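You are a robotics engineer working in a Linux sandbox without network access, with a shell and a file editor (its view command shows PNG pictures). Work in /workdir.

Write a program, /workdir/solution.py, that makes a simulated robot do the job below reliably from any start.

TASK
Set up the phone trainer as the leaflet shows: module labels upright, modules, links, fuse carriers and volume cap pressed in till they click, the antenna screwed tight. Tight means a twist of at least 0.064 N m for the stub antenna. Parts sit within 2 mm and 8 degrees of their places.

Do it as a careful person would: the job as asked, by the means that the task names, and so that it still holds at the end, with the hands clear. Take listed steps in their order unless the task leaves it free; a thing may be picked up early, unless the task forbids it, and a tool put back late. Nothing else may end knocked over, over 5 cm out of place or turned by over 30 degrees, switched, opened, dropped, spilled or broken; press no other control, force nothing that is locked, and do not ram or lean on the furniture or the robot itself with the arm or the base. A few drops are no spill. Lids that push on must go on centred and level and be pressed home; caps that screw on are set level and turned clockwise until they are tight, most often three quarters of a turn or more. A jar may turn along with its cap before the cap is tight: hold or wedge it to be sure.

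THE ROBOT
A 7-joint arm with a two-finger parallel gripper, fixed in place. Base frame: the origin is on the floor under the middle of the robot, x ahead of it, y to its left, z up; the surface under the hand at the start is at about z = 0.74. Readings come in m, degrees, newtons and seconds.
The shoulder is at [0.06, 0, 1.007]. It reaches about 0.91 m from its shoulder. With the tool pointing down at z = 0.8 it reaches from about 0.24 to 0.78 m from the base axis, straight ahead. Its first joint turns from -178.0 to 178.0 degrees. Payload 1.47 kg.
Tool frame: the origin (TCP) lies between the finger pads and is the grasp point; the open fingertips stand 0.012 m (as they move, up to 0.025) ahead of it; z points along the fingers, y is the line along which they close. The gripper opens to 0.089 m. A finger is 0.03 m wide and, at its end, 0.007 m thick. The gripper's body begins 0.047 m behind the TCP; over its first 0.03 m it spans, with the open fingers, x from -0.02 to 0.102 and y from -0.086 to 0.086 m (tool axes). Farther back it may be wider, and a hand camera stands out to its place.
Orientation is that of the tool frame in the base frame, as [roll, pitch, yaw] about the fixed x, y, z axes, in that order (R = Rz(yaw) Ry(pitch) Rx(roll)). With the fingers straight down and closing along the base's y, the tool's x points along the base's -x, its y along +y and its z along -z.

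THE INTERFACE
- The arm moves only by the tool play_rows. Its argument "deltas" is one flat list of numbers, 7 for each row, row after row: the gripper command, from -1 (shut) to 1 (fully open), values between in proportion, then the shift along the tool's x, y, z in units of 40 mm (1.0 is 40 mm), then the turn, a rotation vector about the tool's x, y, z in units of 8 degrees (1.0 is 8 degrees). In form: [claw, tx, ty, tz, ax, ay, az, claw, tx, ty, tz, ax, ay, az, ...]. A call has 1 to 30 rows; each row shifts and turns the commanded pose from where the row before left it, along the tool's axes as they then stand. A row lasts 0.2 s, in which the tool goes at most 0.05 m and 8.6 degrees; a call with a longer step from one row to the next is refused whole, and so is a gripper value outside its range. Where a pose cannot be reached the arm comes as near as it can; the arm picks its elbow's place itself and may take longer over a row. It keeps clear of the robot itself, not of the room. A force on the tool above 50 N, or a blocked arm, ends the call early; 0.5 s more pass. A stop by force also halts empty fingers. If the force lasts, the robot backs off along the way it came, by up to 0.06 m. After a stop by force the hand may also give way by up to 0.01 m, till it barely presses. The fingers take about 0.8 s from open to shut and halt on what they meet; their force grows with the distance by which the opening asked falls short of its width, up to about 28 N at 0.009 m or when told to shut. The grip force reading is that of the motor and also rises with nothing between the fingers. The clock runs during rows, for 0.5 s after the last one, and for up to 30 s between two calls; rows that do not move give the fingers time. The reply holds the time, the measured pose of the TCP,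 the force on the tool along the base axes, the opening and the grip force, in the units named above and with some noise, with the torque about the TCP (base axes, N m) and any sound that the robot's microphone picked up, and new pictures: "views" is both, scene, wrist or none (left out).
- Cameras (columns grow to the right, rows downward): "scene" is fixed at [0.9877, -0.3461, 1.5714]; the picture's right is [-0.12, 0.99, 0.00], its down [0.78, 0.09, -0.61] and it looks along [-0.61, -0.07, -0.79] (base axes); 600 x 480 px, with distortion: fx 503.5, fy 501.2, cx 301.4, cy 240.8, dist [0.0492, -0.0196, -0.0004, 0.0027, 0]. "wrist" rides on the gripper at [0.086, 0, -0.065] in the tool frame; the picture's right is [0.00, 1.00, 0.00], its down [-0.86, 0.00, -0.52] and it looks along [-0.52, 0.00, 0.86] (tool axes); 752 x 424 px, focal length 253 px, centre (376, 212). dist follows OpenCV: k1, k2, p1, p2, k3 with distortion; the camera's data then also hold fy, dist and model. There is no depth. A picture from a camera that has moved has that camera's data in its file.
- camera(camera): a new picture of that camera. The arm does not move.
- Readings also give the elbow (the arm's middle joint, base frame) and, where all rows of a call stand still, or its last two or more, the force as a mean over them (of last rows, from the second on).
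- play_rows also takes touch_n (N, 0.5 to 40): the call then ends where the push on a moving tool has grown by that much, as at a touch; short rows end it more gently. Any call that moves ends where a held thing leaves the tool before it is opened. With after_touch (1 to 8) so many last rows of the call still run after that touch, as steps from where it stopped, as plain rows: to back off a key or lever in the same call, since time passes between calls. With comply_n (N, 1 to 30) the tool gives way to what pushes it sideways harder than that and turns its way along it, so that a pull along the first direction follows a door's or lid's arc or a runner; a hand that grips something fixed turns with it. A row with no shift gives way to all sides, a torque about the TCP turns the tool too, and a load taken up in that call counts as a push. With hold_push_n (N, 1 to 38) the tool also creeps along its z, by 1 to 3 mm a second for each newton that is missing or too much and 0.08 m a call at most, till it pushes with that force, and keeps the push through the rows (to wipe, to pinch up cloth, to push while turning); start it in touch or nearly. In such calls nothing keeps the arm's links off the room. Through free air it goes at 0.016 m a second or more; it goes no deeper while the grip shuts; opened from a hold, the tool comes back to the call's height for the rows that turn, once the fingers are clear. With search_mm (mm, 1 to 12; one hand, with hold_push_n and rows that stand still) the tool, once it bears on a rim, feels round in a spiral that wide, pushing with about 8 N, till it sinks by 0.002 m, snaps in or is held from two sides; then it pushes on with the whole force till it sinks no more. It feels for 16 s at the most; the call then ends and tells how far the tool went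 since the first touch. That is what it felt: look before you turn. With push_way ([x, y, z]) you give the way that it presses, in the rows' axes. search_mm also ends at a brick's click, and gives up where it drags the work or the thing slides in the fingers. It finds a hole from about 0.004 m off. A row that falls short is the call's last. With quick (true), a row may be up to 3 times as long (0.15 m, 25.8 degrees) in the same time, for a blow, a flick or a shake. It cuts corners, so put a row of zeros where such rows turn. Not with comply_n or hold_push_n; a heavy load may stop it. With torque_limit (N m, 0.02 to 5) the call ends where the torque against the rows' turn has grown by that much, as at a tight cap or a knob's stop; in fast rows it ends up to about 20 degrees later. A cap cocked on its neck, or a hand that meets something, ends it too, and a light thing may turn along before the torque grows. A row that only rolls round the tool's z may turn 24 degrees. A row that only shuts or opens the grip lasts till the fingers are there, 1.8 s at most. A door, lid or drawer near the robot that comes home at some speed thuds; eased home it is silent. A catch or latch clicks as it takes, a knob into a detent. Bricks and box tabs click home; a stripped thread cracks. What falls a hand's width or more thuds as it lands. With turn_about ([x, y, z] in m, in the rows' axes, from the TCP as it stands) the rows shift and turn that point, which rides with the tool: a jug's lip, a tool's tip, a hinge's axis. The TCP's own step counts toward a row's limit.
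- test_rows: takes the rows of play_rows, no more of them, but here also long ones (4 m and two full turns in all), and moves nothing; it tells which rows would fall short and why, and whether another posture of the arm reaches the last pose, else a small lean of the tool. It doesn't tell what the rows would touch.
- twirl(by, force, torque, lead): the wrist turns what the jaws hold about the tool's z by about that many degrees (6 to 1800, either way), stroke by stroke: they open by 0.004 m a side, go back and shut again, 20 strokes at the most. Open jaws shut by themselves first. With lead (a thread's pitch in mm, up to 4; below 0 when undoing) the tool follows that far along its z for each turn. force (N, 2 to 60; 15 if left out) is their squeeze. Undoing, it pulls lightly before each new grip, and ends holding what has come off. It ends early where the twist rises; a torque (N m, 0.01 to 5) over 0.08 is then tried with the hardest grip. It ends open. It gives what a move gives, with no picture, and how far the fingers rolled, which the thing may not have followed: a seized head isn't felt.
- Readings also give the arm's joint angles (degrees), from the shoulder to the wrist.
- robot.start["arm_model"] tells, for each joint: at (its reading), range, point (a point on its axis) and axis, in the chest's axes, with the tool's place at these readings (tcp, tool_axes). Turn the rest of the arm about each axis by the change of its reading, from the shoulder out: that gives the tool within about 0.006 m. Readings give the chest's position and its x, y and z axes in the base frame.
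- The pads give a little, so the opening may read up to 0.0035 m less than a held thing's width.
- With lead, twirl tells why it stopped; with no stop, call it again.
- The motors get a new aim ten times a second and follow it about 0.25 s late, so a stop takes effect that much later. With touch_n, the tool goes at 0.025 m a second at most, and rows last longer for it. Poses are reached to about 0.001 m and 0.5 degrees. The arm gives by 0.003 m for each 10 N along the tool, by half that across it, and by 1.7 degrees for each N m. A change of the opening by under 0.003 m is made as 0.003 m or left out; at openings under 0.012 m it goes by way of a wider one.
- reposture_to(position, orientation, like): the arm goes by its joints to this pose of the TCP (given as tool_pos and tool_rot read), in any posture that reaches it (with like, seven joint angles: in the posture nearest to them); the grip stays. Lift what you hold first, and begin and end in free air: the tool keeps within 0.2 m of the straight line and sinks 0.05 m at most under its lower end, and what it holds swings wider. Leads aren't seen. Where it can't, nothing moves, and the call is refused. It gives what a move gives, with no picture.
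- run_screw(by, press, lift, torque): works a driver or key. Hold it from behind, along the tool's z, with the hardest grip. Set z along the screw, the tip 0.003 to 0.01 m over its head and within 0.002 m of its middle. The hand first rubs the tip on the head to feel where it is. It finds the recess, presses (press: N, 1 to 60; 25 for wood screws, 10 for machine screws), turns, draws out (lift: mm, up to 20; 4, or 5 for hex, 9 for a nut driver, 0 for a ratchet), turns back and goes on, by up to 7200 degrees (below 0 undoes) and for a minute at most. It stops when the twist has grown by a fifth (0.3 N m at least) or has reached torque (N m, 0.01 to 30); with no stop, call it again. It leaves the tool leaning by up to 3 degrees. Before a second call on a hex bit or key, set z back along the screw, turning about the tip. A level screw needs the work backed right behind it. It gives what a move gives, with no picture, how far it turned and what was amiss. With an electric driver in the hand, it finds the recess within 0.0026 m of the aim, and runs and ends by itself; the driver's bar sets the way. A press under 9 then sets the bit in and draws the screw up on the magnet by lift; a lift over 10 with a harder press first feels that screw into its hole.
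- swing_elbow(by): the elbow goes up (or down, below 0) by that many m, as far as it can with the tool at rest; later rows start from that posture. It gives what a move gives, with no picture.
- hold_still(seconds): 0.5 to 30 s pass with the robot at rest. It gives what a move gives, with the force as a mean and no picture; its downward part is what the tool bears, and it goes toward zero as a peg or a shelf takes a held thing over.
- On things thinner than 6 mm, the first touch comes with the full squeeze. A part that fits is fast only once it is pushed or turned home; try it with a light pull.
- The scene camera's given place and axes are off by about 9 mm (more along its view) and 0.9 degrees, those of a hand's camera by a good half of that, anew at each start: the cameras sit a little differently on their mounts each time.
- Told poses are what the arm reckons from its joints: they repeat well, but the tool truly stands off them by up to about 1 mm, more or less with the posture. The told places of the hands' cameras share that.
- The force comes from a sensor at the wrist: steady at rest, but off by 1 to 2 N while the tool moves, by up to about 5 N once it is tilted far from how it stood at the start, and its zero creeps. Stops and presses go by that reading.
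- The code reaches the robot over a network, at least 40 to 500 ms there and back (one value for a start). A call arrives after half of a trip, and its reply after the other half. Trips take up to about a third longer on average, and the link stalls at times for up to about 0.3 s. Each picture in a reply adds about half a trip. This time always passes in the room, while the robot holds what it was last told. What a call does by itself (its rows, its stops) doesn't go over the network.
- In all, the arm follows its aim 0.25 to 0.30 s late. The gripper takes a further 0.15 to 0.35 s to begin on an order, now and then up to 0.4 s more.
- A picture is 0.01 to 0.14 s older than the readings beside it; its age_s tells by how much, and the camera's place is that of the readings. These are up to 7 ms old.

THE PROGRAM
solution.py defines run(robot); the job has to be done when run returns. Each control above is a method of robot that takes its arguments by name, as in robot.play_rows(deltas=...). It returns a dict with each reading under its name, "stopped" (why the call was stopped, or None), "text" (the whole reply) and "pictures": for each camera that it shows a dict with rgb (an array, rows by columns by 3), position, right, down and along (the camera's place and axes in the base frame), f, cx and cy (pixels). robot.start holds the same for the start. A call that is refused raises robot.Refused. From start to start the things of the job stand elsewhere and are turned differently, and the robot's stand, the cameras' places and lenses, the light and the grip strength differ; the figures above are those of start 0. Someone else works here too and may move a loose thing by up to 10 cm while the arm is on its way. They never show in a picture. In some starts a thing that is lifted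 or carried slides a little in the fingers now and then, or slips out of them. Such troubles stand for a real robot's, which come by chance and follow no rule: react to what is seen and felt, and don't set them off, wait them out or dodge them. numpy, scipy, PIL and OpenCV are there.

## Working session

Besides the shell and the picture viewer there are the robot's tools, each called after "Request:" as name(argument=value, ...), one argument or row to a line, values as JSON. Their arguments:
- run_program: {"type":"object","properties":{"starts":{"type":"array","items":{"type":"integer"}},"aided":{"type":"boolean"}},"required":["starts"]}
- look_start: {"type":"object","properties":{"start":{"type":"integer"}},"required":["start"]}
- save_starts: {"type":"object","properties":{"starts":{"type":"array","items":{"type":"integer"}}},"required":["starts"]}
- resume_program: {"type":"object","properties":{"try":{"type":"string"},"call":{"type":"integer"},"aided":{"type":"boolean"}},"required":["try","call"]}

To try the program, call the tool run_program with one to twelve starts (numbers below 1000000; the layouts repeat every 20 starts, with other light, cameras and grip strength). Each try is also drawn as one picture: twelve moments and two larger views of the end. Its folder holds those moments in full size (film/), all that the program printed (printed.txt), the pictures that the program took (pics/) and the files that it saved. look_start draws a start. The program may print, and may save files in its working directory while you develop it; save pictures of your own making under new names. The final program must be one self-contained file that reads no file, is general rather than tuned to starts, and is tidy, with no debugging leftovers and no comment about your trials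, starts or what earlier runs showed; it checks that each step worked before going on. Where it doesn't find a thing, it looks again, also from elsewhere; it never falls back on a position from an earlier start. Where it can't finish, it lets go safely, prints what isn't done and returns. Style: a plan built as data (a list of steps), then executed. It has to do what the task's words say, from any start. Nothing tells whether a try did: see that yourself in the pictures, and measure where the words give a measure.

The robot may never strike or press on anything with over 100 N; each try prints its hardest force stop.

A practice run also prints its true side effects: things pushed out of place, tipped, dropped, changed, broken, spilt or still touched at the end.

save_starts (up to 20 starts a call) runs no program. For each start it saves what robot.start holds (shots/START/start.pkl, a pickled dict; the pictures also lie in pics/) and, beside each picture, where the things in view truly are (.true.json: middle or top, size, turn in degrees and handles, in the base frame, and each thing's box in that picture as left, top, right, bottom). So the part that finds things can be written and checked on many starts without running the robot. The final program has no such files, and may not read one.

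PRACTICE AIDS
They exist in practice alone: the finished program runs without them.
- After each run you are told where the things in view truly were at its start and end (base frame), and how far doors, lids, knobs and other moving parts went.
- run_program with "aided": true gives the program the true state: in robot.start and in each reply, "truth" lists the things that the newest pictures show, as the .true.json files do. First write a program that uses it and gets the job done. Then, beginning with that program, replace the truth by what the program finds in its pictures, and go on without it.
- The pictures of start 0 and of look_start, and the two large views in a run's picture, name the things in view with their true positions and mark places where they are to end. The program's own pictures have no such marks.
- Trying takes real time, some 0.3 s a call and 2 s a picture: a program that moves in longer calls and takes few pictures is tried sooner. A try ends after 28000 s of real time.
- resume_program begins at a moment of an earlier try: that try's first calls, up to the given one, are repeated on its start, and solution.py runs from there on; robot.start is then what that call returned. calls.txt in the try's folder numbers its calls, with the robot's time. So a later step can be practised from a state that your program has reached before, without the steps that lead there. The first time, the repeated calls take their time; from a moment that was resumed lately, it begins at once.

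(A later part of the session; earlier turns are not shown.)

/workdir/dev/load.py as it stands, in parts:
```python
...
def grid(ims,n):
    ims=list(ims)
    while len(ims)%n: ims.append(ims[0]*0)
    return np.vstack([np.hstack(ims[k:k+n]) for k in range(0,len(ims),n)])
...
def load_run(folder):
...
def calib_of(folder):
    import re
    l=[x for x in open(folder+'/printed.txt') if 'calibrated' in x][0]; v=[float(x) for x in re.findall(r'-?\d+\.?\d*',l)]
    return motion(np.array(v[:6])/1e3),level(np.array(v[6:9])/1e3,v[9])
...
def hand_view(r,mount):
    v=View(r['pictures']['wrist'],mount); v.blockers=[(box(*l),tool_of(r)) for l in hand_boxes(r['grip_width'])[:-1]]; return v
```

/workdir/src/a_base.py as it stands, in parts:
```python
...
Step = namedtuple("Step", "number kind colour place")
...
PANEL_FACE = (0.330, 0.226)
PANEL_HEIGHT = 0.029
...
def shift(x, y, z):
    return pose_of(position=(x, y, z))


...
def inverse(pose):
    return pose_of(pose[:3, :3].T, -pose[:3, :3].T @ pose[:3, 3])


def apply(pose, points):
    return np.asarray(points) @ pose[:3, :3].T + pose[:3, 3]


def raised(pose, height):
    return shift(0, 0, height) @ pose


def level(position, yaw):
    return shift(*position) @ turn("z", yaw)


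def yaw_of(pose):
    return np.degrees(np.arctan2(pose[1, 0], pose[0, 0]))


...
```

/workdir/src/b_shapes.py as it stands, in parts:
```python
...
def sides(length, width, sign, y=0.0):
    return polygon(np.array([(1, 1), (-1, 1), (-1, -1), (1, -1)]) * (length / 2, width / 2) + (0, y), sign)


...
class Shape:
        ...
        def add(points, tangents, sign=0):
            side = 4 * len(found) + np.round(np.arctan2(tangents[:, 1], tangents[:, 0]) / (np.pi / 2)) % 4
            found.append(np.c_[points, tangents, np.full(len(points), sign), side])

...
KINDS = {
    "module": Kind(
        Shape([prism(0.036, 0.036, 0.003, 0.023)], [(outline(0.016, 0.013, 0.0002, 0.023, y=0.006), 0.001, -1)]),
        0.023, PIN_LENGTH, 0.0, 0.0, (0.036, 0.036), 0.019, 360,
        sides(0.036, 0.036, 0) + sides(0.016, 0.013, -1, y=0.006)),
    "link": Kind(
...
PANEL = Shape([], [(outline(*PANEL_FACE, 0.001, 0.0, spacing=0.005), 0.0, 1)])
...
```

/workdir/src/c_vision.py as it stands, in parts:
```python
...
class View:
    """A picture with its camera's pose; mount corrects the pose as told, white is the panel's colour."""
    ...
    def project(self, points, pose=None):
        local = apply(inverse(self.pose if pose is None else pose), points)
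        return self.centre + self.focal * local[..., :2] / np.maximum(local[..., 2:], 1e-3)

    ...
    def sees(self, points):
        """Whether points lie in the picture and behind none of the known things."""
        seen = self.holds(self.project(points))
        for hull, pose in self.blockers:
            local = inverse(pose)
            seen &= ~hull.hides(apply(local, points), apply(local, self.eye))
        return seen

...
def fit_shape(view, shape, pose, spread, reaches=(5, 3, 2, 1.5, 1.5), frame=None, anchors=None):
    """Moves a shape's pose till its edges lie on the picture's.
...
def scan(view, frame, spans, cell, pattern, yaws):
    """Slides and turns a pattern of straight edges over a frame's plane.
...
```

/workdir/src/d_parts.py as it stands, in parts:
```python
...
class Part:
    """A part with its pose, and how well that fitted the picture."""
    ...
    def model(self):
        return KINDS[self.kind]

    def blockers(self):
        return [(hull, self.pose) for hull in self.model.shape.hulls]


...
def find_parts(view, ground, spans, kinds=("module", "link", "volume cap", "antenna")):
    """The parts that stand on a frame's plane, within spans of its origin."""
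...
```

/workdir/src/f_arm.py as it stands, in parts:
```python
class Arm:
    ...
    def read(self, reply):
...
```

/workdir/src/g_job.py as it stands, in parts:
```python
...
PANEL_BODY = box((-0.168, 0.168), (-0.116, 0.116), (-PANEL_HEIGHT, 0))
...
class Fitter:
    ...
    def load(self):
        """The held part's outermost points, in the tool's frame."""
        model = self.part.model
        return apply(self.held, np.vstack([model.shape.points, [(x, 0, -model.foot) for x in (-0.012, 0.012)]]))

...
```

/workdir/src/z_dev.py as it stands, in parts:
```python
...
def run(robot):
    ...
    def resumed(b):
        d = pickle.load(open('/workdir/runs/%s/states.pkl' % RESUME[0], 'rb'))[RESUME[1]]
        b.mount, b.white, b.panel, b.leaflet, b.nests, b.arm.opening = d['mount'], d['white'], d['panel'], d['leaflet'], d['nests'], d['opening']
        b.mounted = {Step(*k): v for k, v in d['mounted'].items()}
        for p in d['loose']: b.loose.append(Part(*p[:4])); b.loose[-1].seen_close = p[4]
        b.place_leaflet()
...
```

```bash
cd /workdir; cat dev/load.py dev/brief.py dev/v1.py dev/t14.py; ls runs/013_start0 runs/013_start0/pics | head -40
```

```text
import pickle, json, time, glob, os, sys
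for f in sorted(glob.glob('/workdir/src/[a-y]_*.py')): exec(compile(open(f).read(),f,'exec'))
np.set_printoptions(suppress=True,precision=2,linewidth=170)
def draw(view,items,zoom=4,half=70,centre=None):
    px0=view.project(apply(items[0][1],(0,0,.01))) if centre is None else np.array(centre)
    M=np.array([[zoom,0,-zoom*(px0[0]-half)],[0,zoom,-zoom*(px0[1]-half)]],float)
    im=cv2.warpAffine((255*(np.clip(view.rgb,0,255)/255)**.75)[:,:,::-1].astype('u1'),M,(int(2*half*zoom),)*2,flags=cv2.INTER_CUBIC)
    for shape,pose in items:
        pts,n,o,w,_=match_edges(view,shape,pose,1.5)
        for p,oo,ww in zip(view.project(apply(pose,pts)),o,w):
            q=M@np.r_[p,1]; cv2.circle(im,(int(round(q[0])),int(round(q[1]))),1,(0,255,0) if ww>.3 and abs(oo)<.8 else (255,0,255),-1)
    return im
def grid(ims,n):
    ims=list(ims)
    while len(ims)%n: ims.append(ims[0]*0)
    return np.vstack([np.hstack(ims[k:k+n]) for k in range(0,len(ims),n)])
def tool_of(r): return pose_of(Rotation.from_euler('xyz',r['tool_rot'],degrees=True).as_matrix(),r['tool_pos'])
def note(*a): print("   .",*a) if VERB else None
VERB=False
def load_run(folder):
    L=pickle.load(open(folder+'/log.pkl','rb')); files=sorted(f for f in glob.glob(folder+'/pics/*.png') if not os.path.basename(f).startswith('000')); out={}; k=0; last=None
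    for n,(name,kw,r,pics) in enumerate(L,1):
        if 'tool_pos' in r: last=r
        r=dict(last,**r); r['pictures']={}; r['call']=(name,kw)
        for cam in pics:
            r['pictures'][cam]=Pic(files[k]); assert cam in files[k],(cam,files[k]); k+=1
        out[n]=r
    return out
class Pic(dict):
    def __init__(s,f):
        s.f=f; s.update(json.load(open(f[:-4]+'.json')))
    def __missing__(s,k):
        if k=='rgb': return cv2.imread(s.f)[:,:,::-1]
        raise KeyError(k)
def calib_of(folder):
    import re
    l=[x for x in open(folder+'/printed.txt') if 'calibrated' in x][0]; v=[float(x) for x in re.findall(r'-?\d+\.?\d*',l)]
    return motion(np.array(v[:6])/1e3),level(np.array(v[6:9])/1e3,v[9])
def episodes(folder):
    """per pick: kind, colour, calls of sight/around/gripped, held pose, calls of held views, insertion notes"""
    import re
    R=load_run(folder); mount,panel=calib_of(folder); out=[]; n=0; kind=None; cur=None
    nums=lambda l:[float(x) for x in re.findall(r'-?\d+\.?\d*',l.replace('float64',''))]
    for l in open(folder+'/printed.txt'):
        if l.startswith('#'): n=int(l.split()[0][1:]); continue
        m=n if R.get(n,{}).get('pictures') else n+1
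        if '=====' in l: kind,colour=re.findall(r"'([^']*)'",l)[:2]
        elif '. sight' in l: cur=dict(kind=kind,colour=colour,sight=m,views=[],notes=[])
        elif '. around' in l: cur['around']=m
        elif '. gripped' in l:
            v=nums(l); T=tool_of(R[m]); cur['gripped']=m; cur['pose']=level(apply(T,np.array(v[9:12])/1e3),yaw_of(panel)); cur['uv']=v[6:8]; cur['held']=inverse(T)@cur['pose']; out.append(cur)
        elif '. held' in l: cur['views'].append(m)
        elif re.search('inserted|home|searched',l): cur['notes'].append(nums(l)[:3])
    return R,mount,panel,out
def hand_view(r,mount):
    v=View(r['pictures']['wrist'],mount); v.blockers=[(box(*l),tool_of(r)) for l in hand_boxes(r['grip_width'])[:-1]]; return v
import sys,re
for f in sys.argv[1:]:
    print('>>',f)
    for l in open(f+'/printed.txt'):
        if l.startswith("#") and not re.search('leant|left|short|search|twir|above|blocked|backed',l): continue
        if 'colour ' in l and '=====' not in l or 'survey' in l: continue
        print(re.sub(r'\s+',' ',l.replace('np.float64','').replace('array',''))[:200])
exec(open('/workdir/dev/load.py').read())
folder=sys.argv[1]; R=load_run(folder); mount,panel=calib_of(folder)
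ims=[]
for n in map(int,sys.argv[2:]):
    r=R[n]; v=View(r['pictures']['wrist'],mount); T=tool_of(r)
    px=v.project(apply(T,(0,0,.022)))
    z=3; half=66
    M=np.array([[z,0,-z*(px[0]-half)],[0,z,-z*(px[1]-half-10)]],float)
    im=cv2.warpAffine(np.ascontiguousarray(r['pictures']['wrist']['rgb'][:,:,::-1]),M,(2*half*z,)*2,flags=cv2.INTER_CUBIC)
    cv2.putText(im,str(n),(5,20),0,.6,(0,0,255),2); ims.append(im)
cv2.imwrite('dev/a.png',grid(ims,4))
exec(open('/workdir/dev/load.py').read())
TRUE={'green module':[(-400,89)],'purple module':[(-336,89)],'blue module':[(-272,89)],'white module':[(-400,9)],'teal module':[(-336,9)],'orange module':[(-272,9)],'red module':[(-336,-71)],'yellow module':[(-272,-71)],'black link':[(216,115),(337,115),(277,54),(337,54),(216,-8),(277,-70)],'red link':[(277,115),(216,-70)],'grey fuse carrier':[(216,53),(337,-8)],'black antenna':[(277,-8)],'black volume cap':[(337,-70)]}
for folder in sys.argv[1:]:
    R=load_run(folder); calls=[n for n in sorted(R) if 'wrist' in R[n]['pictures']]
    views=[View(R[n]['pictures']['wrist']) for n in calls[:5]]
    panel=find_panel(views[0],.774,(.414,-.484),.07); panel=min((panel,panel@turn('z',180)),key=lambda p:abs(yaw_of(p)-45))
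    mount,panel,miss=calibrate(views,[find_sockets(v,panel,.025) for v in views],panel)
    white=np.median(views[0].colours(views[0].project(apply(panel, SOCKETS + (0, 0.01, 0)))), 0) / PANEL_TINT
    for n in calls[5:8]:
        v=hand_view(R[n],mount); v.white=white; v.blockers+=[(PANEL_BODY,panel)]
        mid=v.on_plane(v.centre,panel[2,3])
        if tool_of(R[n])[2,3]<.9: continue
        t=time.time(); found=find_parts(v,level((*mid[:2],panel[2,3]-PANEL_HEIGHT),yaw_of(panel)),(.22,.2)); s=''
        for p in found:
            uv=(inverse(panel)@p.pose)[:2,3]*1e3; e=min(np.linalg.norm(uv-q) for q in TRUE.get(p.colour+' '+p.kind,[(0,0)]))
            s+=f" {p.colour[:3]}.{p.kind[:3]} {p.support:.2f}"+(f"(!{uv})" if e>2.5 else '')
        print(folder[5:],n,len(found),s,round(time.time()-t,1))
runs/013_start0:
calls.txt
film
film.png
log.pkl
pics
printed.txt
solution.py
states.pkl

runs/013_start0/pics:
000_scene.json
000_scene.png
000_wrist.json
000_wrist.png
002_wrist.json
002_wrist.png
005_wrist.json
005_wrist.png
007_wrist.json
007_wrist.png
010_wrist.json
010_wrist.png
013_wrist.json
013_wrist.png
015_wrist.json
015_wrist.png
018_wrist.json
018_wrist.png
020_wrist.json
020_wrist.png
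022_wrist.json
022_wrist.png
023_wrist.json
023_wrist.png
028_wrist.json
028_wrist.png
029_wrist.json
029_wrist.png
046_wrist.json
```

```bash
cd /workdir; for s in 0 4; do python dev/brief.py runs/013_start$s | tail -32; grep survey runs/013_start$s/printed.txt | tail -3 | cut -c1-600; done
```

```text
 . held [-0.03 0.37 -2.84] 0.7 or [ -0.1 0.39 -3.07 -0.65 -14.13 0.02] 0.72 0.0121 
 . panel [-0.34 0.04 0.43 0.22 0.42 0.22] 0.96 5 
 . held [-0.01 -0.11 -0.3 ] 0.7 or [-4.71 -0.17 -3.65 1.23 28.35 0.45] 0.74 0.0121 
 . panel [ 0.36 -0.09 0.3 -0.24 0.42 0.11] 0.85 3 
 . inserted [ 0.04 -0.55 1.72 -1.15 0.28 7.77] 
 . home link False [ 0.05 -0.19 1.72 -2.89 0.28 6.03] 
 . pressed [ 0.18 -0.86 0.05] 
 . ===== 427 (5, 'link', 'red', (0.074, -0.064)) 
 . sight red link [-0.07 -0.07 0. ] 0.91 
 . around (([-0.11, -0.06, 0.17]), (0.8398493645390269)) [-0.1 0.34 0.71] 
 . gripped [-0.15 -0.48 -0. -2.4 -3.26 9.34] [276.13 114.91 -17.87] [-0.12 0.5 29.11] 
 . held [-0.03 0.29 -0.47] 0.7 or [-3.28 0.27 -2.88 0.22 10.46 0.91] 0.74 0.0121 
 . panel [-0.3 0.48 0.02 0.88 0.01 -0.1 ] 0.99 2 
 . held [-0. -0.13 -0.54] 0.76 or [ 1.47 -0.12 0.42 0.3 -22.65 -0.08] 0.79 0.0121 
 . panel [ 0.16 -0.51 0.31 0.5 -0.15 -0.13] 0.97 3 
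 . inserted [-0.32 -0.94 1.44 1.65 0.88 -1.13] 
 . home link False [-0.31 -0.35 1.54 -7.08 0.87 -2.83] 
 . pressed [ 0.03 -0.73 0.05] 
 . ===== 457 (6, 'fuse carrier', 'grey', (-0.126, -0.064)) 
grey fuse carrier: no grip suits both the part and its place 
 . recover None 0.0 
grey fuse carrier: no grip suits both the part and its place 
 . recover None 0.0 
grey fuse carrier: no grip suits both the part and its place 
 . recover None 0.0 
grey fuse carrier: no grip suits both the part and its place 
 . recover None 0.0 
grey fuse carrier: no grip suits both the part and its place 
 . recover None 0.0 
grey fuse carrier: no grip suits both the part and its place 
 . recover None 0.0 
TROUBLE the grey fuse carrier could not be fitted 
   . survey black volu [337.16 -70.23] 0.98; black ante [276.82  -8.07] 0.89;
   . survey black volu [337.16 -70.23] 0.98; black ante [276.82  -8.07] 0.89;
   . survey black volu [337.16 -70.23] 0.98; black ante [276.82  -8.07] 0.89; black link [278.77 -57.14] 0.56; grey fuse [216.91  53.32] 0.72; grey fuse [135.41  40.32] 0.56;
 . held [ 0.01 -0.27 -0.03] 0.64 or [ -3.03 -0.83 -5.47 0.64 -76.68 1.05] 0.67 0.012 
 . panel [ 0.18 0.12 0.13 -2.08 0.63 -1.97] 1.0 2 
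 . held [-0.02 -0.28 0.08] 0.6 or [ -3.17 -0.84 -5.5 0.4 -83.09 1.15] 0.68 0.012 
 . panel [ 0.06 0.2 0.41 -2.2 0.82 0.28] 0.87 1 
 . inserted [-0.41 0.03 8.66 1.96 -1.55 6.63] 
 . home link False [-0.46 0.33 0.76 1.98 0.19 6.64] 
 . pressed [ 0.83 -0.71 0.01] 
 . ===== 445 (6, 'fuse carrier', 'grey', (-0.126, -0.064)) 
 . sight grey fuse carrier [ 0.45 -0. 0.03] 0.41 
 . around (([-0.8 , 0.25, 0.08]), (0.5522635092206174)) [ 0.03 0.46 -0.18] 
 . gripped [-0.61 -0.62 0.02 0.88 -2.13 -2.03] [214.94 53.12 -17.89] [-1.49 0.22 30.18] 
 . held [-0.04 -0.21 -3.34] 0.5 or [ 3.3 0.19 0.68 0.11 10.49 0.33] 0.59 0.012 
 . panel [-0.58 -0.77 0.17 -0.59 -0.46 -0.55] 1.0 3 
 . held [-0.06 0.39 -0.32] 0.5 or [-4.79 0.01 -3.92 -1.07 31.98 -0.02] 0.54 0.012 
 . panel [ 0.3 0.31 0.15 -0.48 0.13 1.5 ] 0.89 1 
 . inserted [-1.02 -0.03 9.97 6.67 -1.53 -7.46] 
 . home fuse carrier False [-0.97 -0.12 4.58 -0.27 5.5 -3.96] 
 . pressed [ 0.58 -1.84 0.41] 
 . ===== 478 (6, 'fuse carrier', 'grey', (0.024, -0.064)) 
grey fuse carrier: it is not to be found 
 . recover None 0.0 
grey fuse carrier: it is not to be found 
 . recover None 0.0 
grey fuse carrier: it is not to be found 
 . recover None 0.0 
grey fuse carrier: it is not to be found 
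 . recover None 0.0 
grey fuse carrier: it is not to be found 
 . recover None 0.0 
grey fuse carrier: it is not to be found 
 . recover None 0.0 
TROUBLE the grey fuse carrier could not be fitted 
   . survey black volu [336.68 -69.73] 0.91; black ante [276.46  -7.91] 0.78; black link [75.65  6.09] 0.59; black link [278.88 -56.5 ] 0.53;
   . survey black volu [336.68 -69.73] 0.91; black ante [276.46  -7.91] 0.78; black link [75.65  6.09] 0.59; black link [278.88 -56.5 ] 0.53;
   . survey black volu [336.68 -69.73] 0.91; black ante [276.46  -7.91] 0.78; black link [75.65  6.09] 0.59; black link [278.88 -56.5 ] 0.53;
```

```bash
cd /workdir; for s in 5 6 7 8; do python dev/brief.py runs/013_start$s | head -44; done; cat runs/013_start5/printed.txt
```

```text
>> runs/013_start5
 . leaflet [ 20.17 175.56 -28.23] 
TROUBLE the hand camera does not find the panel 
>> runs/013_start6
 . leaflet [ 2.32 186.15 -28.29] 
 . calibrated [-3.27 -5.04 8.9 8.4 9.41 4.71] [ 422.04 -495.66 774.57] 44.48543150355315 0.045666794947720746 [37, 28, 28, 35, 30] 
 . ===== 14 (2, 'module', 'orange', (-0.126, 0.062)) 
 . sight orange module [ 0.16 -0.05 0.25] 0.92 
 . around (([ 0.21, -0.5 , 0.54]), (0.8500950906286195)) [ 0.13 0.31 -0.17] 
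 . gripped [-0.34 -0.2 0.05 -0.17 -1.34 1.68] [-271.93 9.15 -17.17] [ 0.78 -0.16 27.1 ] 
 . held [-0.02 0.07 -0.05] 0.7 or [-0.02 0.1 -0.08 -1.35 -1.19 1.18] 0.7 0.036 
 . panel [-0.07 0.14 0.12 1.49 0.4 0.05] 1.0 20 
 . held [ 0.1 -0.17 0.16] 0.77 or [ 0.18 0.26 -0.1 5.37 -1.22 1.8 ] 0.79 0.036 
 . panel [ 0.05 0.09 0.01 0.77 0.25 -0.03] 1.0 13 
 . inserted [ 0.19 -0.79 10.85 3. -2.02 -0.54] 
 . home module False [ 0.28 -0.66 4.95 -2.24 -0.28 -0.54] 
 . pressed [-0.99 0.04 0.27] 
 . ===== 44 (2, 'module', 'green', (-0.042, 0.062)) 
 . sight green module [0.22 0.18 0.02] 0.92 
 . around (([ 0.03, -0.19, 0.2 ]), (0.8311915479782587)) [ 0.02 -0.13 0.18] 
 . gripped [-0.05 -0.05 0.01 -1.42 0.84 -5.6 ] [-399.62 89.72 -17.85] [-2.49 0.12 29.81] 
 . held [ 0.11 -0.19 -0.11] 0.74 or [ 0.12 -1.02 0.55 -31.72 0.11 0.1 ] 0.81 0.036 
 . panel [-0.14 -0.22 0.06 1.37 0.35 -0.64] 0.99 26 
 . held [-0.01 0.08 -0.45] 0.64 or [ 0.06 2.16 -1.45 15.07 -0.51 1.31] 0.8 0.036 
 . panel [-0.09 0.09 -0.1 1.75 0.37 -0.1 ] 0.97 20 
 . inserted [-0.47 -0.21 10.43 -2.8 -3.06 -4.91] 
 . home module False [-0.1 0.05 5.34 -8.03 -1.31 -3.47] 
 . pressed [-2.06 -0.63 0.27] 
 . ===== 73 (2, 'module', 'red', (0.042, 0.062)) 
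 . sight red module [ 0.16 0.11 -0.03] 0.98 
 . around (([ 0.13, 0.37, -0.12]), (0.9825294451257219)) [ 0.14 -0. 0.35] 
 . gripped [-0.06 0.13 -0.01 3.22 0.51 -1.1 ] [-335.27 -69.7 -18.18] [-13.75 -0.04 29.73] 
 . held [-0.04 -0.17 -1.07] 0.89 or [-0.05 -0.22 -1.16 -4.21 -0.56 0.93] 0.9 0.036 
 . parked [-1.01 -0.21 10.74] 
red module: the part does not go into the nest 
 . recover stopped in row 2: the force on the tool changed by as much as was asked; the commanded pose now lies on the row's line, as far along as the tool got 0.036 
red module: a place is out of the arm's reach 
 . recover None 0.036 
red module: a place is out of the arm's reach 
 . recover None 0.036 
red module: a place is out of the arm's reach 
 . recover None 0.036 
red module: a place is out of the arm's reach 
 . recover None 0.036 
red module: a place is out of the arm's reach 
 . recover None 0.036 
TROUBLE the red module could not be fitted 
>> runs/013_start7
 . leaflet [ 2.96 183.17 -28.05] 
 . calibrated [ 0.43 0.99 -2.26 -0.09 2.44 -0.06] [ 419.72 -491. 774.53] 45.64043457117601 0.04419892585860908 [38, 27, 28, 35, 32] 
 . ===== 18 (2, 'module', 'orange', (-0.126, 0.062)) 
 . sight orange module [ 0.22 -0. 0.3 ] 0.94 
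 . around (([ 0.32, -0.7 , 0.38]), (0.882309796521755)) [-0.36 0.1 -0.6 ] 
 . gripped [-0.01 -0.12 0.03 1.69 1.36 -3.17] [-271.88 9.51 -17.34] [ 0.78 -0.3 27.81] 
 . held [-0.17 -0.01 0.03] 0.76 or [-0.18 0.06 0.04 7.29 -0.43 0.14] 0.77 0.036 
 . panel [0.07 0.17 0.27 1.14 0.71 0.55] 1.0 22 
 . held [-0.33 -0.13 0.19] 0.74 or [-0.37 -0.33 0.66 12.96 -0.72 -0.18] 0.77 0.036 
 . panel [-0.09 0.08 0.11 0.93 0.8 -0.16] 1.0 15 
 . inserted [ 0.16 -1.01 10.49 0.51 -0.42 6.16] 
#33 play t85 [-127.5 51.4 34.7] F [-0.4 -0.1 7.5] w 0.036 J [-65 33 -2 99 1 49 -24] search_mm the tool went since the first touch: [0.0005, -0.0004, -0.0033] 
 . searched [ 0.45 -0.83 6.09 7.49 -0.4 7.91] 
 . home module False [ 0.45 -0.83 6.09 7.49 -0.4 7.91] 
 . pressed [-1.87 -0.32 -0.17] 
 . ===== 47 (2, 'module', 'green', (-0.042, 0.062)) 
 . sight green module [ 0.34 -0.08 0.14] 0.89 
 . around (([ 0.08, -0.01, 0.24]), (0.8780972823131252)) [0.39 0.16 0.43] 
 . gripped [-0.17 0.16 0.01 -2.9 1.51 -1.17] [-399.94 90.45 -17.69] [-3.13 -0.17 29.27] 
 . held [-0.01 0.21 0.14] 0.82 or [ 0.03 0.2 -0.03 -19.82 -0.08 0.22] 0.87 0.036 
 . panel [ 0.17 -0.1 0.03 1.77 0.69 -0.02] 1.0 26 
 . held [-0.1 0.21 -0.05] 0.78 or [-0.12 2.5 -2.37 3.29 -0.31 0.87] 0.83 0.036 
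 . panel [-0.22 0.01 -0.19 1.32 0.48 -0.09] 0.99 21 
 . inserted [-0.12 -0.92 10.08 1.11 1.26 0.38] 
 . home module False [-0.1 -0.84 5.5 -5.87 -3.9 1.28] 
 . pressed [-0.49 -0. -0.17] 
 . ===== 76 (2, 'module', 'red', (0.042, 0.062)) 
 . sight red module [-0.03 -0.24 0.05] 0.98 
 . around (([-0.03, 0.03, 0.23]), (0.9556916446539093)) [ 0.21 -0.4 -0.18] 
 . gripped [ 0.19 -0.04 0.01 0.7 1.26 -4.68] [-336.02 -69.74 -17.73] [-12.87 0.29 29.9 ] 
 . held [ 0.34 0.06 -0.14] 0.74 or [ 0.94 -0.1 0.39 -1.41 2.01 0.46] 0.89 0.036 
 . parked [ 0.04 0.52 -0.47] 
 . sight red module [-0.01 0.08 -0.07] 0.97 
 . around (([ 0.35, -0.84, 0.28]), (0.8655918743026182)) [ 0.68 -0.11 -0.17] 
 . gripped [-0.13 -0. 0.03 1.54 1.07 -3.08] [-271.54 9.31 -17.61] [ 0.32 -0.18 27.58] 
 . held [-0.12 0.15 0.62] 0.78 or [ -0.19 -0.15 0.76 -24.38 0.03 0.43] 0.85 0.036 
 . panel [ 0.22 -0.32 -0.06 2.13 0.01 0.16] 1.0 23 
 . held [-0.09 0.08 0.72] 0.79 or [ -0.06 0.07 0.63 -21.23 -1.43 0.81] 0.88 0.036 
 . panel [-0.12 0.05 -0.1 1.87 -0.07 -0.35] 1.0 17 
 . inserted [ 0.34 -0.67 7.58 -2.06 1.74 1.77] 
 . home module True [ 0.6 -0.66 0.79 -3.81 -5.24 1.81] 
 . ===== 106 (2, 'module', 'blue', (0.126, 0.062)) 
 . sight blue module [0.46 0.08 0.21] 0.97 
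>> runs/013_start8
 . leaflet [-55.43 184.29 -28.05] 
 . calibrated [-1.1 0.81 -0.56 2.92 5.42 -2.24] [ 415.46 -497.76 774.52] 44.584125836326116 0.04172906381222675 [37, 26, 28, 35, 32] 
 . ===== 16 (2, 'module', 'orange', (-0.126, 0.062)) 
 . sight orange module [-0.7 -0.32 0.05] 0.89 
 . around (([ 0.05, -0.56, 0.52]), (0.7671932476082169)) [-0.45 0.07 0.05] 
 . gripped [-0.58 -0.15 0.02 1.73 -1.42 2.86] [-272.91 8.55 -17.35] [ 0.59 0.37 27.23] 
 . held [-0.06 0.19 0.32] 0.7 or [ 0.03 0.72 -0.15 2.21 -1.18 0.89] 0.67 0.036 
 . panel [-0.17 -0.11 0.37 0.52 1.71 0.13] 1.0 22 
 . held [-0.04 -0.08 0.09] 0.65 or [ -0.15 -2.67 2.05 -94.92 -0.98 0.9 ] 0.69 0.036 
 . panel [ 0.11 -0.34 0.18 0.68 1.42 -0.02] 1.0 15 
 . inserted [-0.46 -0.23 6.14 0.85 -2.78 5.56] 
 . home module True [-0.36 -0.19 0.75 -2.63 -1.02 5.55] 
 . ===== 35 (2, 'module', 'green', (-0.042, 0.062)) 
 . sight green module [-0.7 -0.59 -0.08] 0.83 
 . around (([-0.05, 0.15, 0.22]), (0.8030424466153473)) [-0.1 0.09 -0.22] 
 . gripped [ -0.3 -0.11 0. -0.66 1.85 -12.22] [-400.32 89.73 -17.97] [-2.59 0.23 30.04] 
 . held [0.06 0.34 0.04] 0.66 or [ -0.01 1.06 -0.74 -18.35 0.43 0.21] 0.78 0.036 
 . panel [-0.04 0.6 0.05 0.83 0.45 0.18] 0.99 26 
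 . held [ 0.17 0.01 -0. ] 0.58 or [ 0.26 1.81 -1.49 -2.59 0.72 -0.58] 0.79 0.036 
 . panel [ 0.16 -0.17 0.14 1.4 0.5 -0.52] 0.98 21 
 . inserted [ 0.03 -0.41 9.48 -3.08 2.57 -3.23] 
#49 play t102 [-50.6 54.7 35.6] F [0.9 1.2 7.5] w 0.036 J [-61 23 0 118 7 29 -22] search_mm the tool went since the first touch: [-0.0022, 0.0011, -0.0061] 
 . searched [ -0.18 2. 3.3 -20.54 -4.39 17.16] 
 . home module False [ -0.18 2. 3.3 -20.54 -4.39 17.16] 
 . pressed [-1.49 -0.24 -0.38] 
 . ===== 62 (2, 'module', 'red', (0.042, 0.062)) 
 . sight red module [-0.34 -0.66 -0.02] 0.94 
 . around (([ 0.02, -0.12, 0.16]), (0.9639200904850908)) [ 0.03 -0.02 0.01] 
 . gripped [-0.06 0.01 -0. 0.46 -1.03 -0.22] [-335.92 -71.01 -17.94] [-13.06 0.06 30.29] 
 . held [ 0.01 -0.09 -0.97] 0.89 or [ 0.02 -0.86 -0.69 -33.77 0.47 -4.72] 0.9 0.036 
 . parked [0.61 0.11 8.09] 
red module: the part does not go into the nest 
 . recover stopped in row 2: the force on the tool changed by as much as was asked; the commanded pose now lies on the row's line, as far along as the tool got 0.036 
red module: a place is out of the arm's reach 
 . recover None 0.036 
red module: a place is out of the arm's reach 
 . recover None 0.036 
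red module: a place is out of the arm's reach 
 . recover None 0.036 
red module: a place is out of the arm's reach 
 . recover None 0.036 
red module: a place is out of the arm's reach 
 . recover None 0.036 
   . leaflet [ 20.17 175.56 -28.23]
#1 repo t5 [  7.1  25.8 172.3] F [-0.1 -0.4  0.4] w 0.0888 J [-56  11   1 112   3  42 -12]
#2 play t6 [  7.2  25.9 172.8] F [ 0.1 -0.1  0.7] w 0.0888 J [-56  11   1 112   3  42 -12] wrist
#3 play t7 [  6.2  16.  231.7] F [-0.  -0.4  0.8] w 0.0888 J [-56   7   1 109   5  44 -13]
#4 play t8 [  6.3  16.2 232.1] F [ 0.2 -0.3  0.8] w 0.0888 J [-56   6   1 109   5  44 -13] wrist
#5 repo t11 [ 37.4 -13.9 212.7] F [ 0.  -0.6 -1. ] w 0.0888 J [ -58   31    0   72   19   82 -107]
#6 play t12 [ 37.5 -13.8 212.5] F [-0.2 -0.5 -0.8] w 0.0888 J [ -58   31    0   72   19   82 -107] wrist
TROUBLE the hand camera does not find the panelException ignored on flushing sys.stdout:
BrokenPipeError: [Errno 32] Broken pipe
```

```bash
cd /workdir; ls runs/013_start5/pics; python - <<'E'
import cv2,numpy as np,glob
f=sorted(glob.glob('runs/013_start5/pics/*wrist.png'))[1:]
cv2.imwrite('dev/a.png',np.vstack([cv2.imread(x) for x in f]))
E
```

```text
000_scene.json
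000_scene.png
000_wrist.json
000_wrist.png
003_wrist.json
003_wrist.png
005_wrist.json
005_wrist.png
008_wrist.json
008_wrist.png
```

View /workdir/dev/a.png

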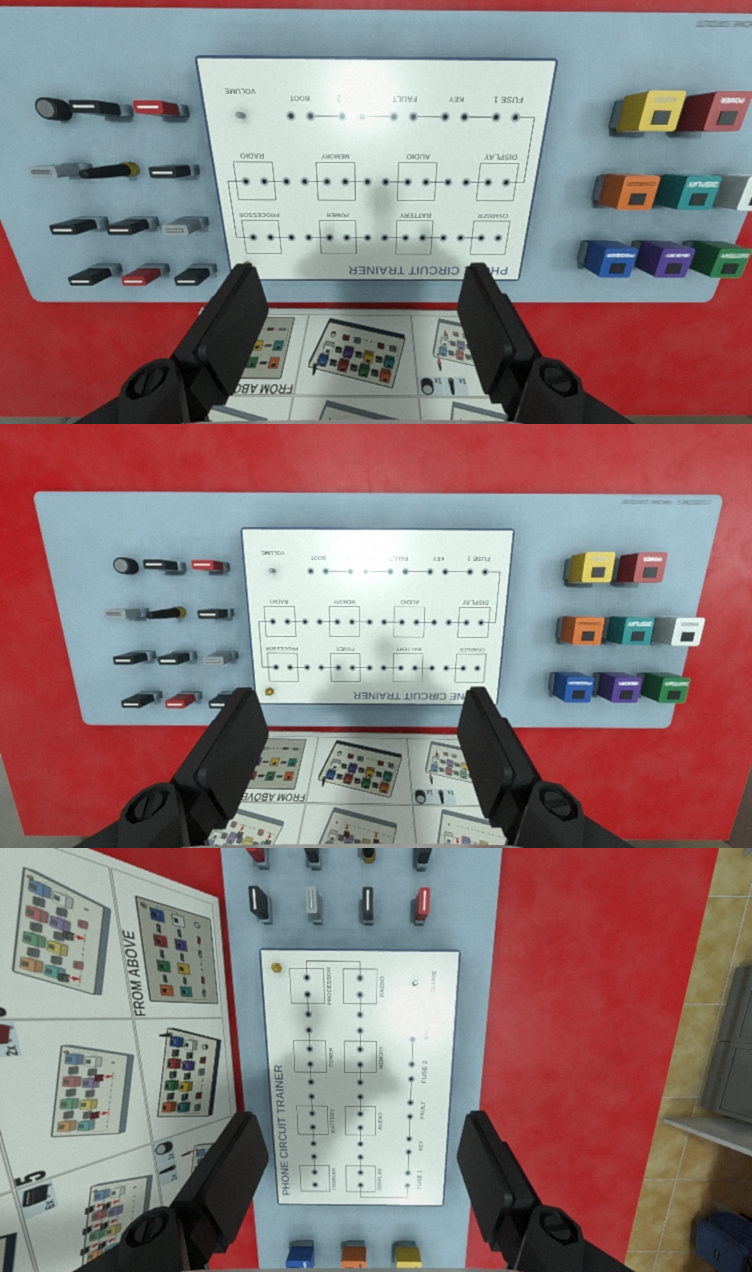

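```bash
cd /workdir; cat > dev/t15.py <<'E'
exec(open('/workdir/dev/load.py').read())
R=load_run('runs/013_start5')
for n in (2,4,6):
    v=View(R[n]['pictures']['wrist'])
    for z in (.786,.780,.774,.768,.762):
        f=scan(v, shift(.414,-.484, z), (.07,.07), 0.004, sides(*PANEL_FACE, 1), range(0, 180, 3))
        if not f: print(n,z,None); continue
        pose,s=fit_shape(v, PANEL, f[0][1], (0.01, 0.01, 0.005, 0.3, 0.3, 3), (6, 4, 2, 1.5))
        print(n,z,round(f[0][0],2),pose[:3,3]*1e3,round(s,2))
E
python dev/t15.py
```

```text
2 0.786 0.51 [ 439.16 -487.92  784.42] 0.32
2 0.78 0.57 [ 416.66 -478.41  770.69] 0.94
2 0.774 0.84 [ 416.67 -478.41  770.69] 0.94
2 0.768 0.91 [ 416.66 -478.42  770.68] 0.94
2 0.762 0.87 [ 416.66 -478.42  770.67] 0.94
4 0.786 0.58 [ 447.3  -500.33  782.83] 0.56
4 0.78 0.74 [ 416.59 -478.42  771.19] 0.95
4 0.774 0.95 [ 416.58 -478.43  771.19] 0.95
4 0.768 0.96 [ 416.59 -478.42  771.16] 0.95
4 0.762 0.92 [ 416.59 -478.42  771.15] 0.95
6 0.786 0.51 [ 407.14 -482.4   772.32] 0.83
6 0.78 0.82 [ 407.09 -482.22  771.9 ] 0.99
6 0.774 0.96 [ 407.08 -482.22  771.89] 0.99
6 0.768 0.98 [ 407.09 -482.22  771.86] 0.99
6 0.762 0.88 [ 407.09 -482.22  771.84] 0.99
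```

```bash
cd /workdir; cat > dev/t16.py <<'E'
exec(open('/workdir/dev/load.py').read())
ims=[]
for s in (0,4,6,7,8):
    folder='runs/013_start%d'%s; R=load_run(folder); mount,panel=calib_of(folder)
    calls=[n for n in sorted(R) if 'wrist' in R[n]['pictures']]
    v=hand_view(R[calls[5]],mount)
    px=v.project(apply(panel,(.277,.02,-.01)))
    z=2.2; half=110
    M=np.array([[z,0,-z*(px[0]-half)],[0,z,-z*(px[1]-half)]],float)
    ims.append(cv2.warpAffine(np.ascontiguousarray(R[calls[5]]['pictures']['wrist']['rgb'][:,:,::-1]),M,(int(2*half*z),)*2,flags=cv2.INTER_CUBIC))
cv2.imwrite('dev/a.png',grid(ims,3))
E
python dev/t16.py; python dev/t14.py runs/013_start{0,4,6,7,8}
```

```text
013_start0 14 8  whi.mod 0.87 yel.mod 0.93 ora.mod 0.95 red.mod 0.93 gre.mod 0.92 blu.mod 0.96 tea.mod 0.94 pur.mod 0.95 1.0
013_start4 14 8  whi.mod 0.77 yel.mod 0.83 ora.mod 0.84 red.mod 0.91 gre.mod 0.79 tea.mod 0.91 blu.mod 0.87 pur.mod 0.88 1.0Traceback (most recent call last):
  File "/workdir/dev/t14.py", line 6, in <module>
    panel=find_panel(views[0],.774,(.414,-.484),.07); panel=min((panel,panel@turn('z',180)),key=lambda p:abs(yaw_of(p)-45))
                                                                       ~~~~~^~~~~~~~~~~~~~
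ValueError: matmul: Input operand 0 does not have enough dimensions (has 0, gufunc core with signature (n?,k),(k,m?)->(n?,m?) requires 1)
```

View /workdir/dev/a.png

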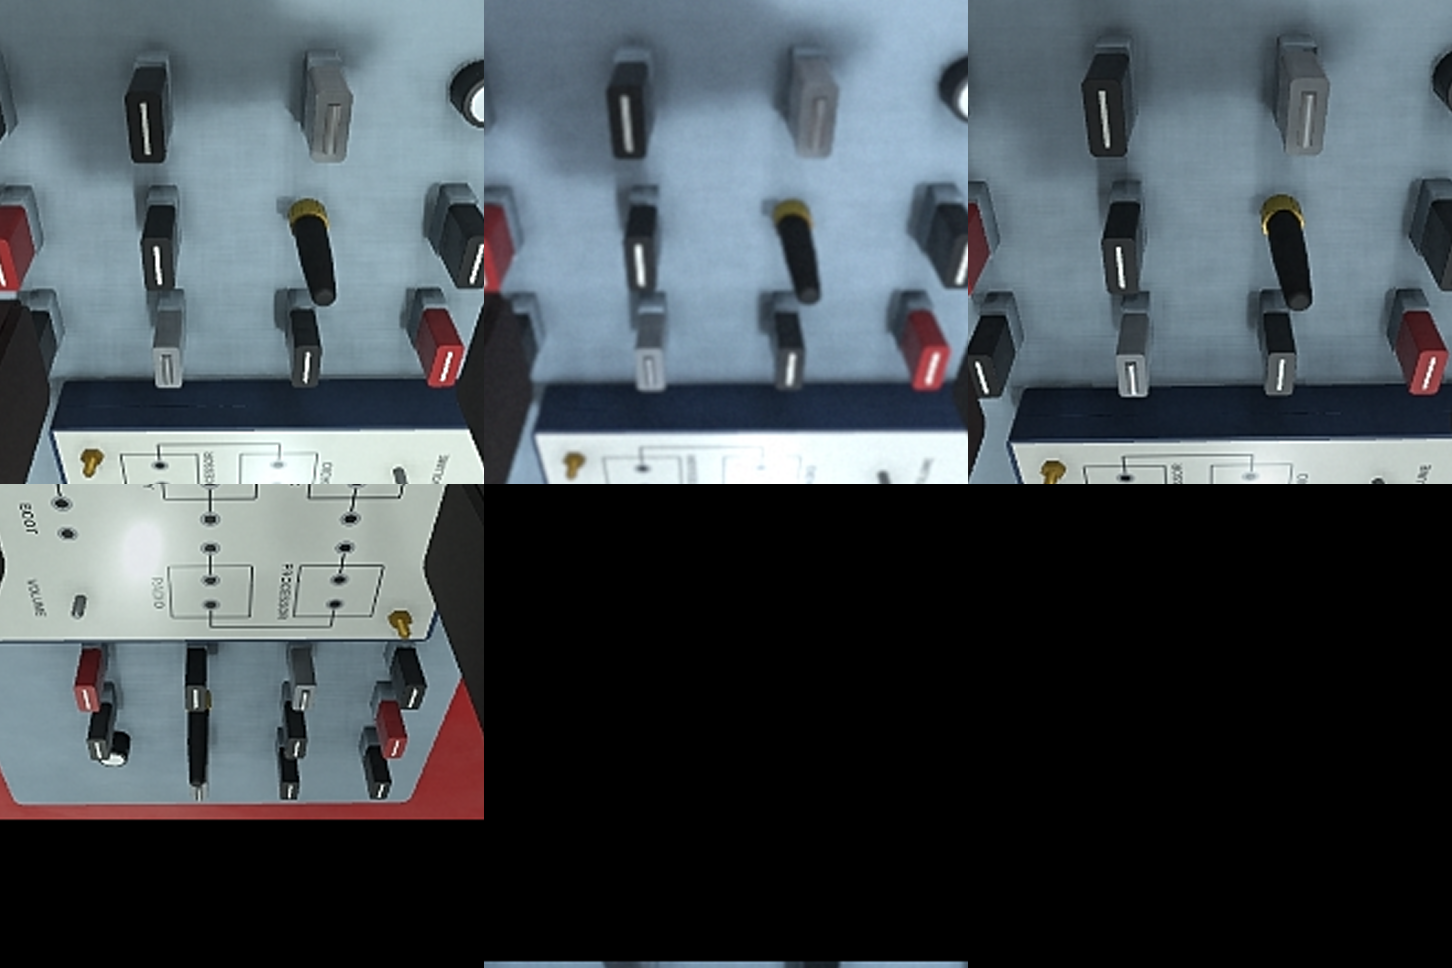

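```bash
cd /workdir; cat > dev/ds.py <<'E'
# dataset of empty-hand views with the parts then standing
exec(open('/workdir/dev/load.py').read())
import re
TRUE={('module','green'):[(-400,89)],('module','purple'):[(-336,89)],('module','blue'):[(-272,89)],('module','white'):[(-400,9)],('module','teal'):[(-336,9)],('module','orange'):[(-272,9)],('module','red'):[(-336,-71)],('module','yellow'):[(-272,-71)],('link','black'):[(216,115),(337,115),(277,54),(337,54),(216,-8),(277,-70)],('link','red'):[(277,115),(216,-70)],('fuse carrier','grey'):[(216,53),(337,-8)],('antenna','black'):[(277,-8)],('volume cap','black'):[(337,-70)]}
def views_of(folder):
    R=load_run(folder); mount,panel=calib_of(folder)
    nums=lambda l:[float(x) for x in re.findall(r'-?\d+\.?\d*',l.replace('float64',''))]
    st=pickle.load(open(folder+'/states.pkl','rb')); white=list(st.values())[0]['white']
    parts=[Part(k,c,panel@shift(u/1e3,v/1e3,KINDS[k].foot-PANEL_HEIGHT)) for (k,c),uvs in TRUE.items() for u,v in uvs]
    out=[]; n=0; steps=[]; cal=False
    lines=open(folder+'/printed.txt').read().split('\n')
    for i,l in enumerate(lines):
        if l.startswith('#'): n=int(l.split()[0][1:]); continue
        if '=====' in l:
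            k,c=re.findall(r"'([^']*)'",l)[:2]; steps.append(Step(0,k,c,tuple(nums(l)[-2:])))
        if '. gripped' in l:
            uv=np.array(nums(l)[6:8])/1e3
            parts=[p for p in parts if np.linalg.norm((inverse(panel)@p.pose)[:2,3]-uv)>.01]
        tag=[t for t in ('survey','sight','around') if '. '+t in l]
        if tag:
            m=max(q for q in R if q<=n+1 and 'wrist' in R[q]['pictures'] and (q<=n))
            mounted=[Part(s.kind,s.colour,panel@shift(*s.place,0)) for s in steps[:-1]]
            if not out or out[-1]['n']!=m: out.append(dict(n=m,tag=tag[0],r=R[m],parts=list(parts),mounted=mounted,mount=mount,panel=panel,white=white,folder=folder))
    return out
def make_view(d,but=None,loose=True):
    v=hand_view(d['r'],d['mount']); v.white=d['white']; v.blockers+=[(PANEL_BODY,d['panel'])]
    v.blockers+=[b for p in d['mounted']+(d['parts'] if loose else []) if p is not but for b in p.blockers()]
    return v
E
cat > dev/t17.py <<'E'
exec(open('/workdir/dev/ds.py').read())
rows=[]
for folder in ['runs/012_start1','runs/012_start2']+['runs/013_start%d'%s for s in (0,4,6,7,8)]:
    ds=views_of(folder); seen=set(); res=[]
    for d in ds:
        key=tuple(np.round(d['r']['tool_pos'],2))+(len(d['parts']),)
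        if key in seen: continue
        seen.add(key)
        for p in d['parts']:
            if p.kind!='fuse carrier': continue
            v=make_view(d,but=p); top=apply(p.pose,p.model.shape.solids[0][1])
            if v.sees(top).mean()<.9 or np.linalg.norm(v.eye-p.pose[:3,3])>.26: continue
            g=level((*p.pose[:2,3],d['panel'][2,3]-PANEL_HEIGHT),yaw_of(d['panel']))
            f=scan(v,raised(g,.032),(.012,.012),.001,p.model.pattern,range(-90,90,6))
            merit=f[0][0] if f else 0
            q=find_parts(v,g,(.012,.012),['link'])
            e=(inverse(p.pose)@q[0].pose)[:2,3]*1e3 if q else None
            res.append((merit,q[0].support if q else 0,np.linalg.norm(e) if q else 99,q[0].colour=='grey' if q else False))
    res=np.array(res); ok=(res[:,2]<2.5)&(res[:,3]>0)
    print(folder[5:],len(res),'merit',np.percentile(res[:,0],[10,50,90]),'found',ok.mean().round(2),'sup',np.percentile(res[ok,1],[10,50,90]) if ok.any() else '', 'err',np.percentile(res[ok,2],[50,90]) if ok.any() else '', 'wrongcol',((res[:,2]<2.5)&(res[:,3]==0)).sum())
E
time python dev/t17.py
```

```text
012_start1 26 merit [0.62 0.83 0.91] found 0.58 sup [0.5 0.6 0.7] err [0.55 0.9 ] wrongcol 1
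012_start2 25 merit [0.62 0.77 0.89] found 0.6 sup [0.49 0.63 0.71] err [0.84 1.89] wrongcol 2
013_start0 22 merit [0.57 0.63 0.71] found 0.18 sup [0.54 0.65 0.74] err [0.52 0.61] wrongcol 0
013_start4 27 merit [0.57 0.64 0.78] found 0.3 sup [0.42 0.47 0.56] err [0.83 1.14] wrongcol 0
013_start6 1 merit [0.76 0.76 0.76] found 1.0 sup [0.75 0.75 0.75] err [1.23 1.23] wrongcol 0
013_start7 15 merit [0.61 0.78 0.9 ] found 0.47 sup [0.67 0.72 0.84] err [1.02 1.68] wrongcol 1
013_start8 1 merit [0.72 0.72 0.72] found 1.0 sup [0.72 0.72 0.72] err [0.91 0.91] wrongcol 0
real	0m13.241s
user	0m13.224s
sys	0m0.119s
```

```bash
cd /workdir; cat > dev/t18.py <<'E'
exec(open('/workdir/dev/ds.py').read())
ims=[]
for folder in ['runs/012_start1','runs/012_start2']+['runs/013_start%d'%s for s in (0,4,7,8)]:
    d=views_of(folder)[0]; v=make_view(d)
    px=v.project(apply(d['panel'],(.277,.02,-.01))).astype(int)
    rgb=v.rgb[max(px[1]-110,0):px[1]+70,px[0]-110:px[0]+110]; rgb=cv2.resize(rgb,(220,180))
    lg=np.log(rgb/v.white*200+20); c=lg[...,0]-lg[...,2]; c2=lg[...,1]-lg[...,0]/2-lg[...,2]/2
    row=[np.clip(128+c*400,0,255),np.clip(128+c2*400,0,255),np.clip((lg.mean(2)-3)*100,0,255)]
    ims.append(np.vstack(row)); print(folder,v.white,np.median(c),np.std(c-cv2.GaussianBlur(c,(0,0),3)),1.48*np.median(abs(c-cv2.GaussianBlur(c,(0,0),3))),1.48*np.median(abs(lg.mean(2)-cv2.GaussianBlur(lg.mean(2),(0,0),3))))
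cv2.imwrite('dev/a.png',np.hstack(ims).astype('u1'))
E
python dev/t18.py
```

```text
runs/012_start1 [205.96 217.18 230.8 ] 0.07122221187802547 0.025291059474689608 0.006027992298800666 0.023433436419562453
runs/012_start2 [189.78 192.62 199.59] 0.07497421710685215 0.02681566207009464 0.0062421637112387565 0.025405175169140613
runs/013_start0 [223.7  239.56 249.65] -0.10183675600610531 0.04029755807914744 0.005154051116884559 0.019923260401095603
runs/013_start4 [218.67 233.28 252.68] -0.1275714673570274 0.03325919550226893 0.006153952442709908 0.018788321232044394
runs/013_start7 [184.53 198.53 204.44] -0.11513964495421458 0.03635183740297076 0.0050904154021026975 0.021345456999493192
runs/013_start8 [182.24 199.92 219.96] -0.13356003465989374 0.033928310148047605 0.007580040036671797 0.019934007898648964
```

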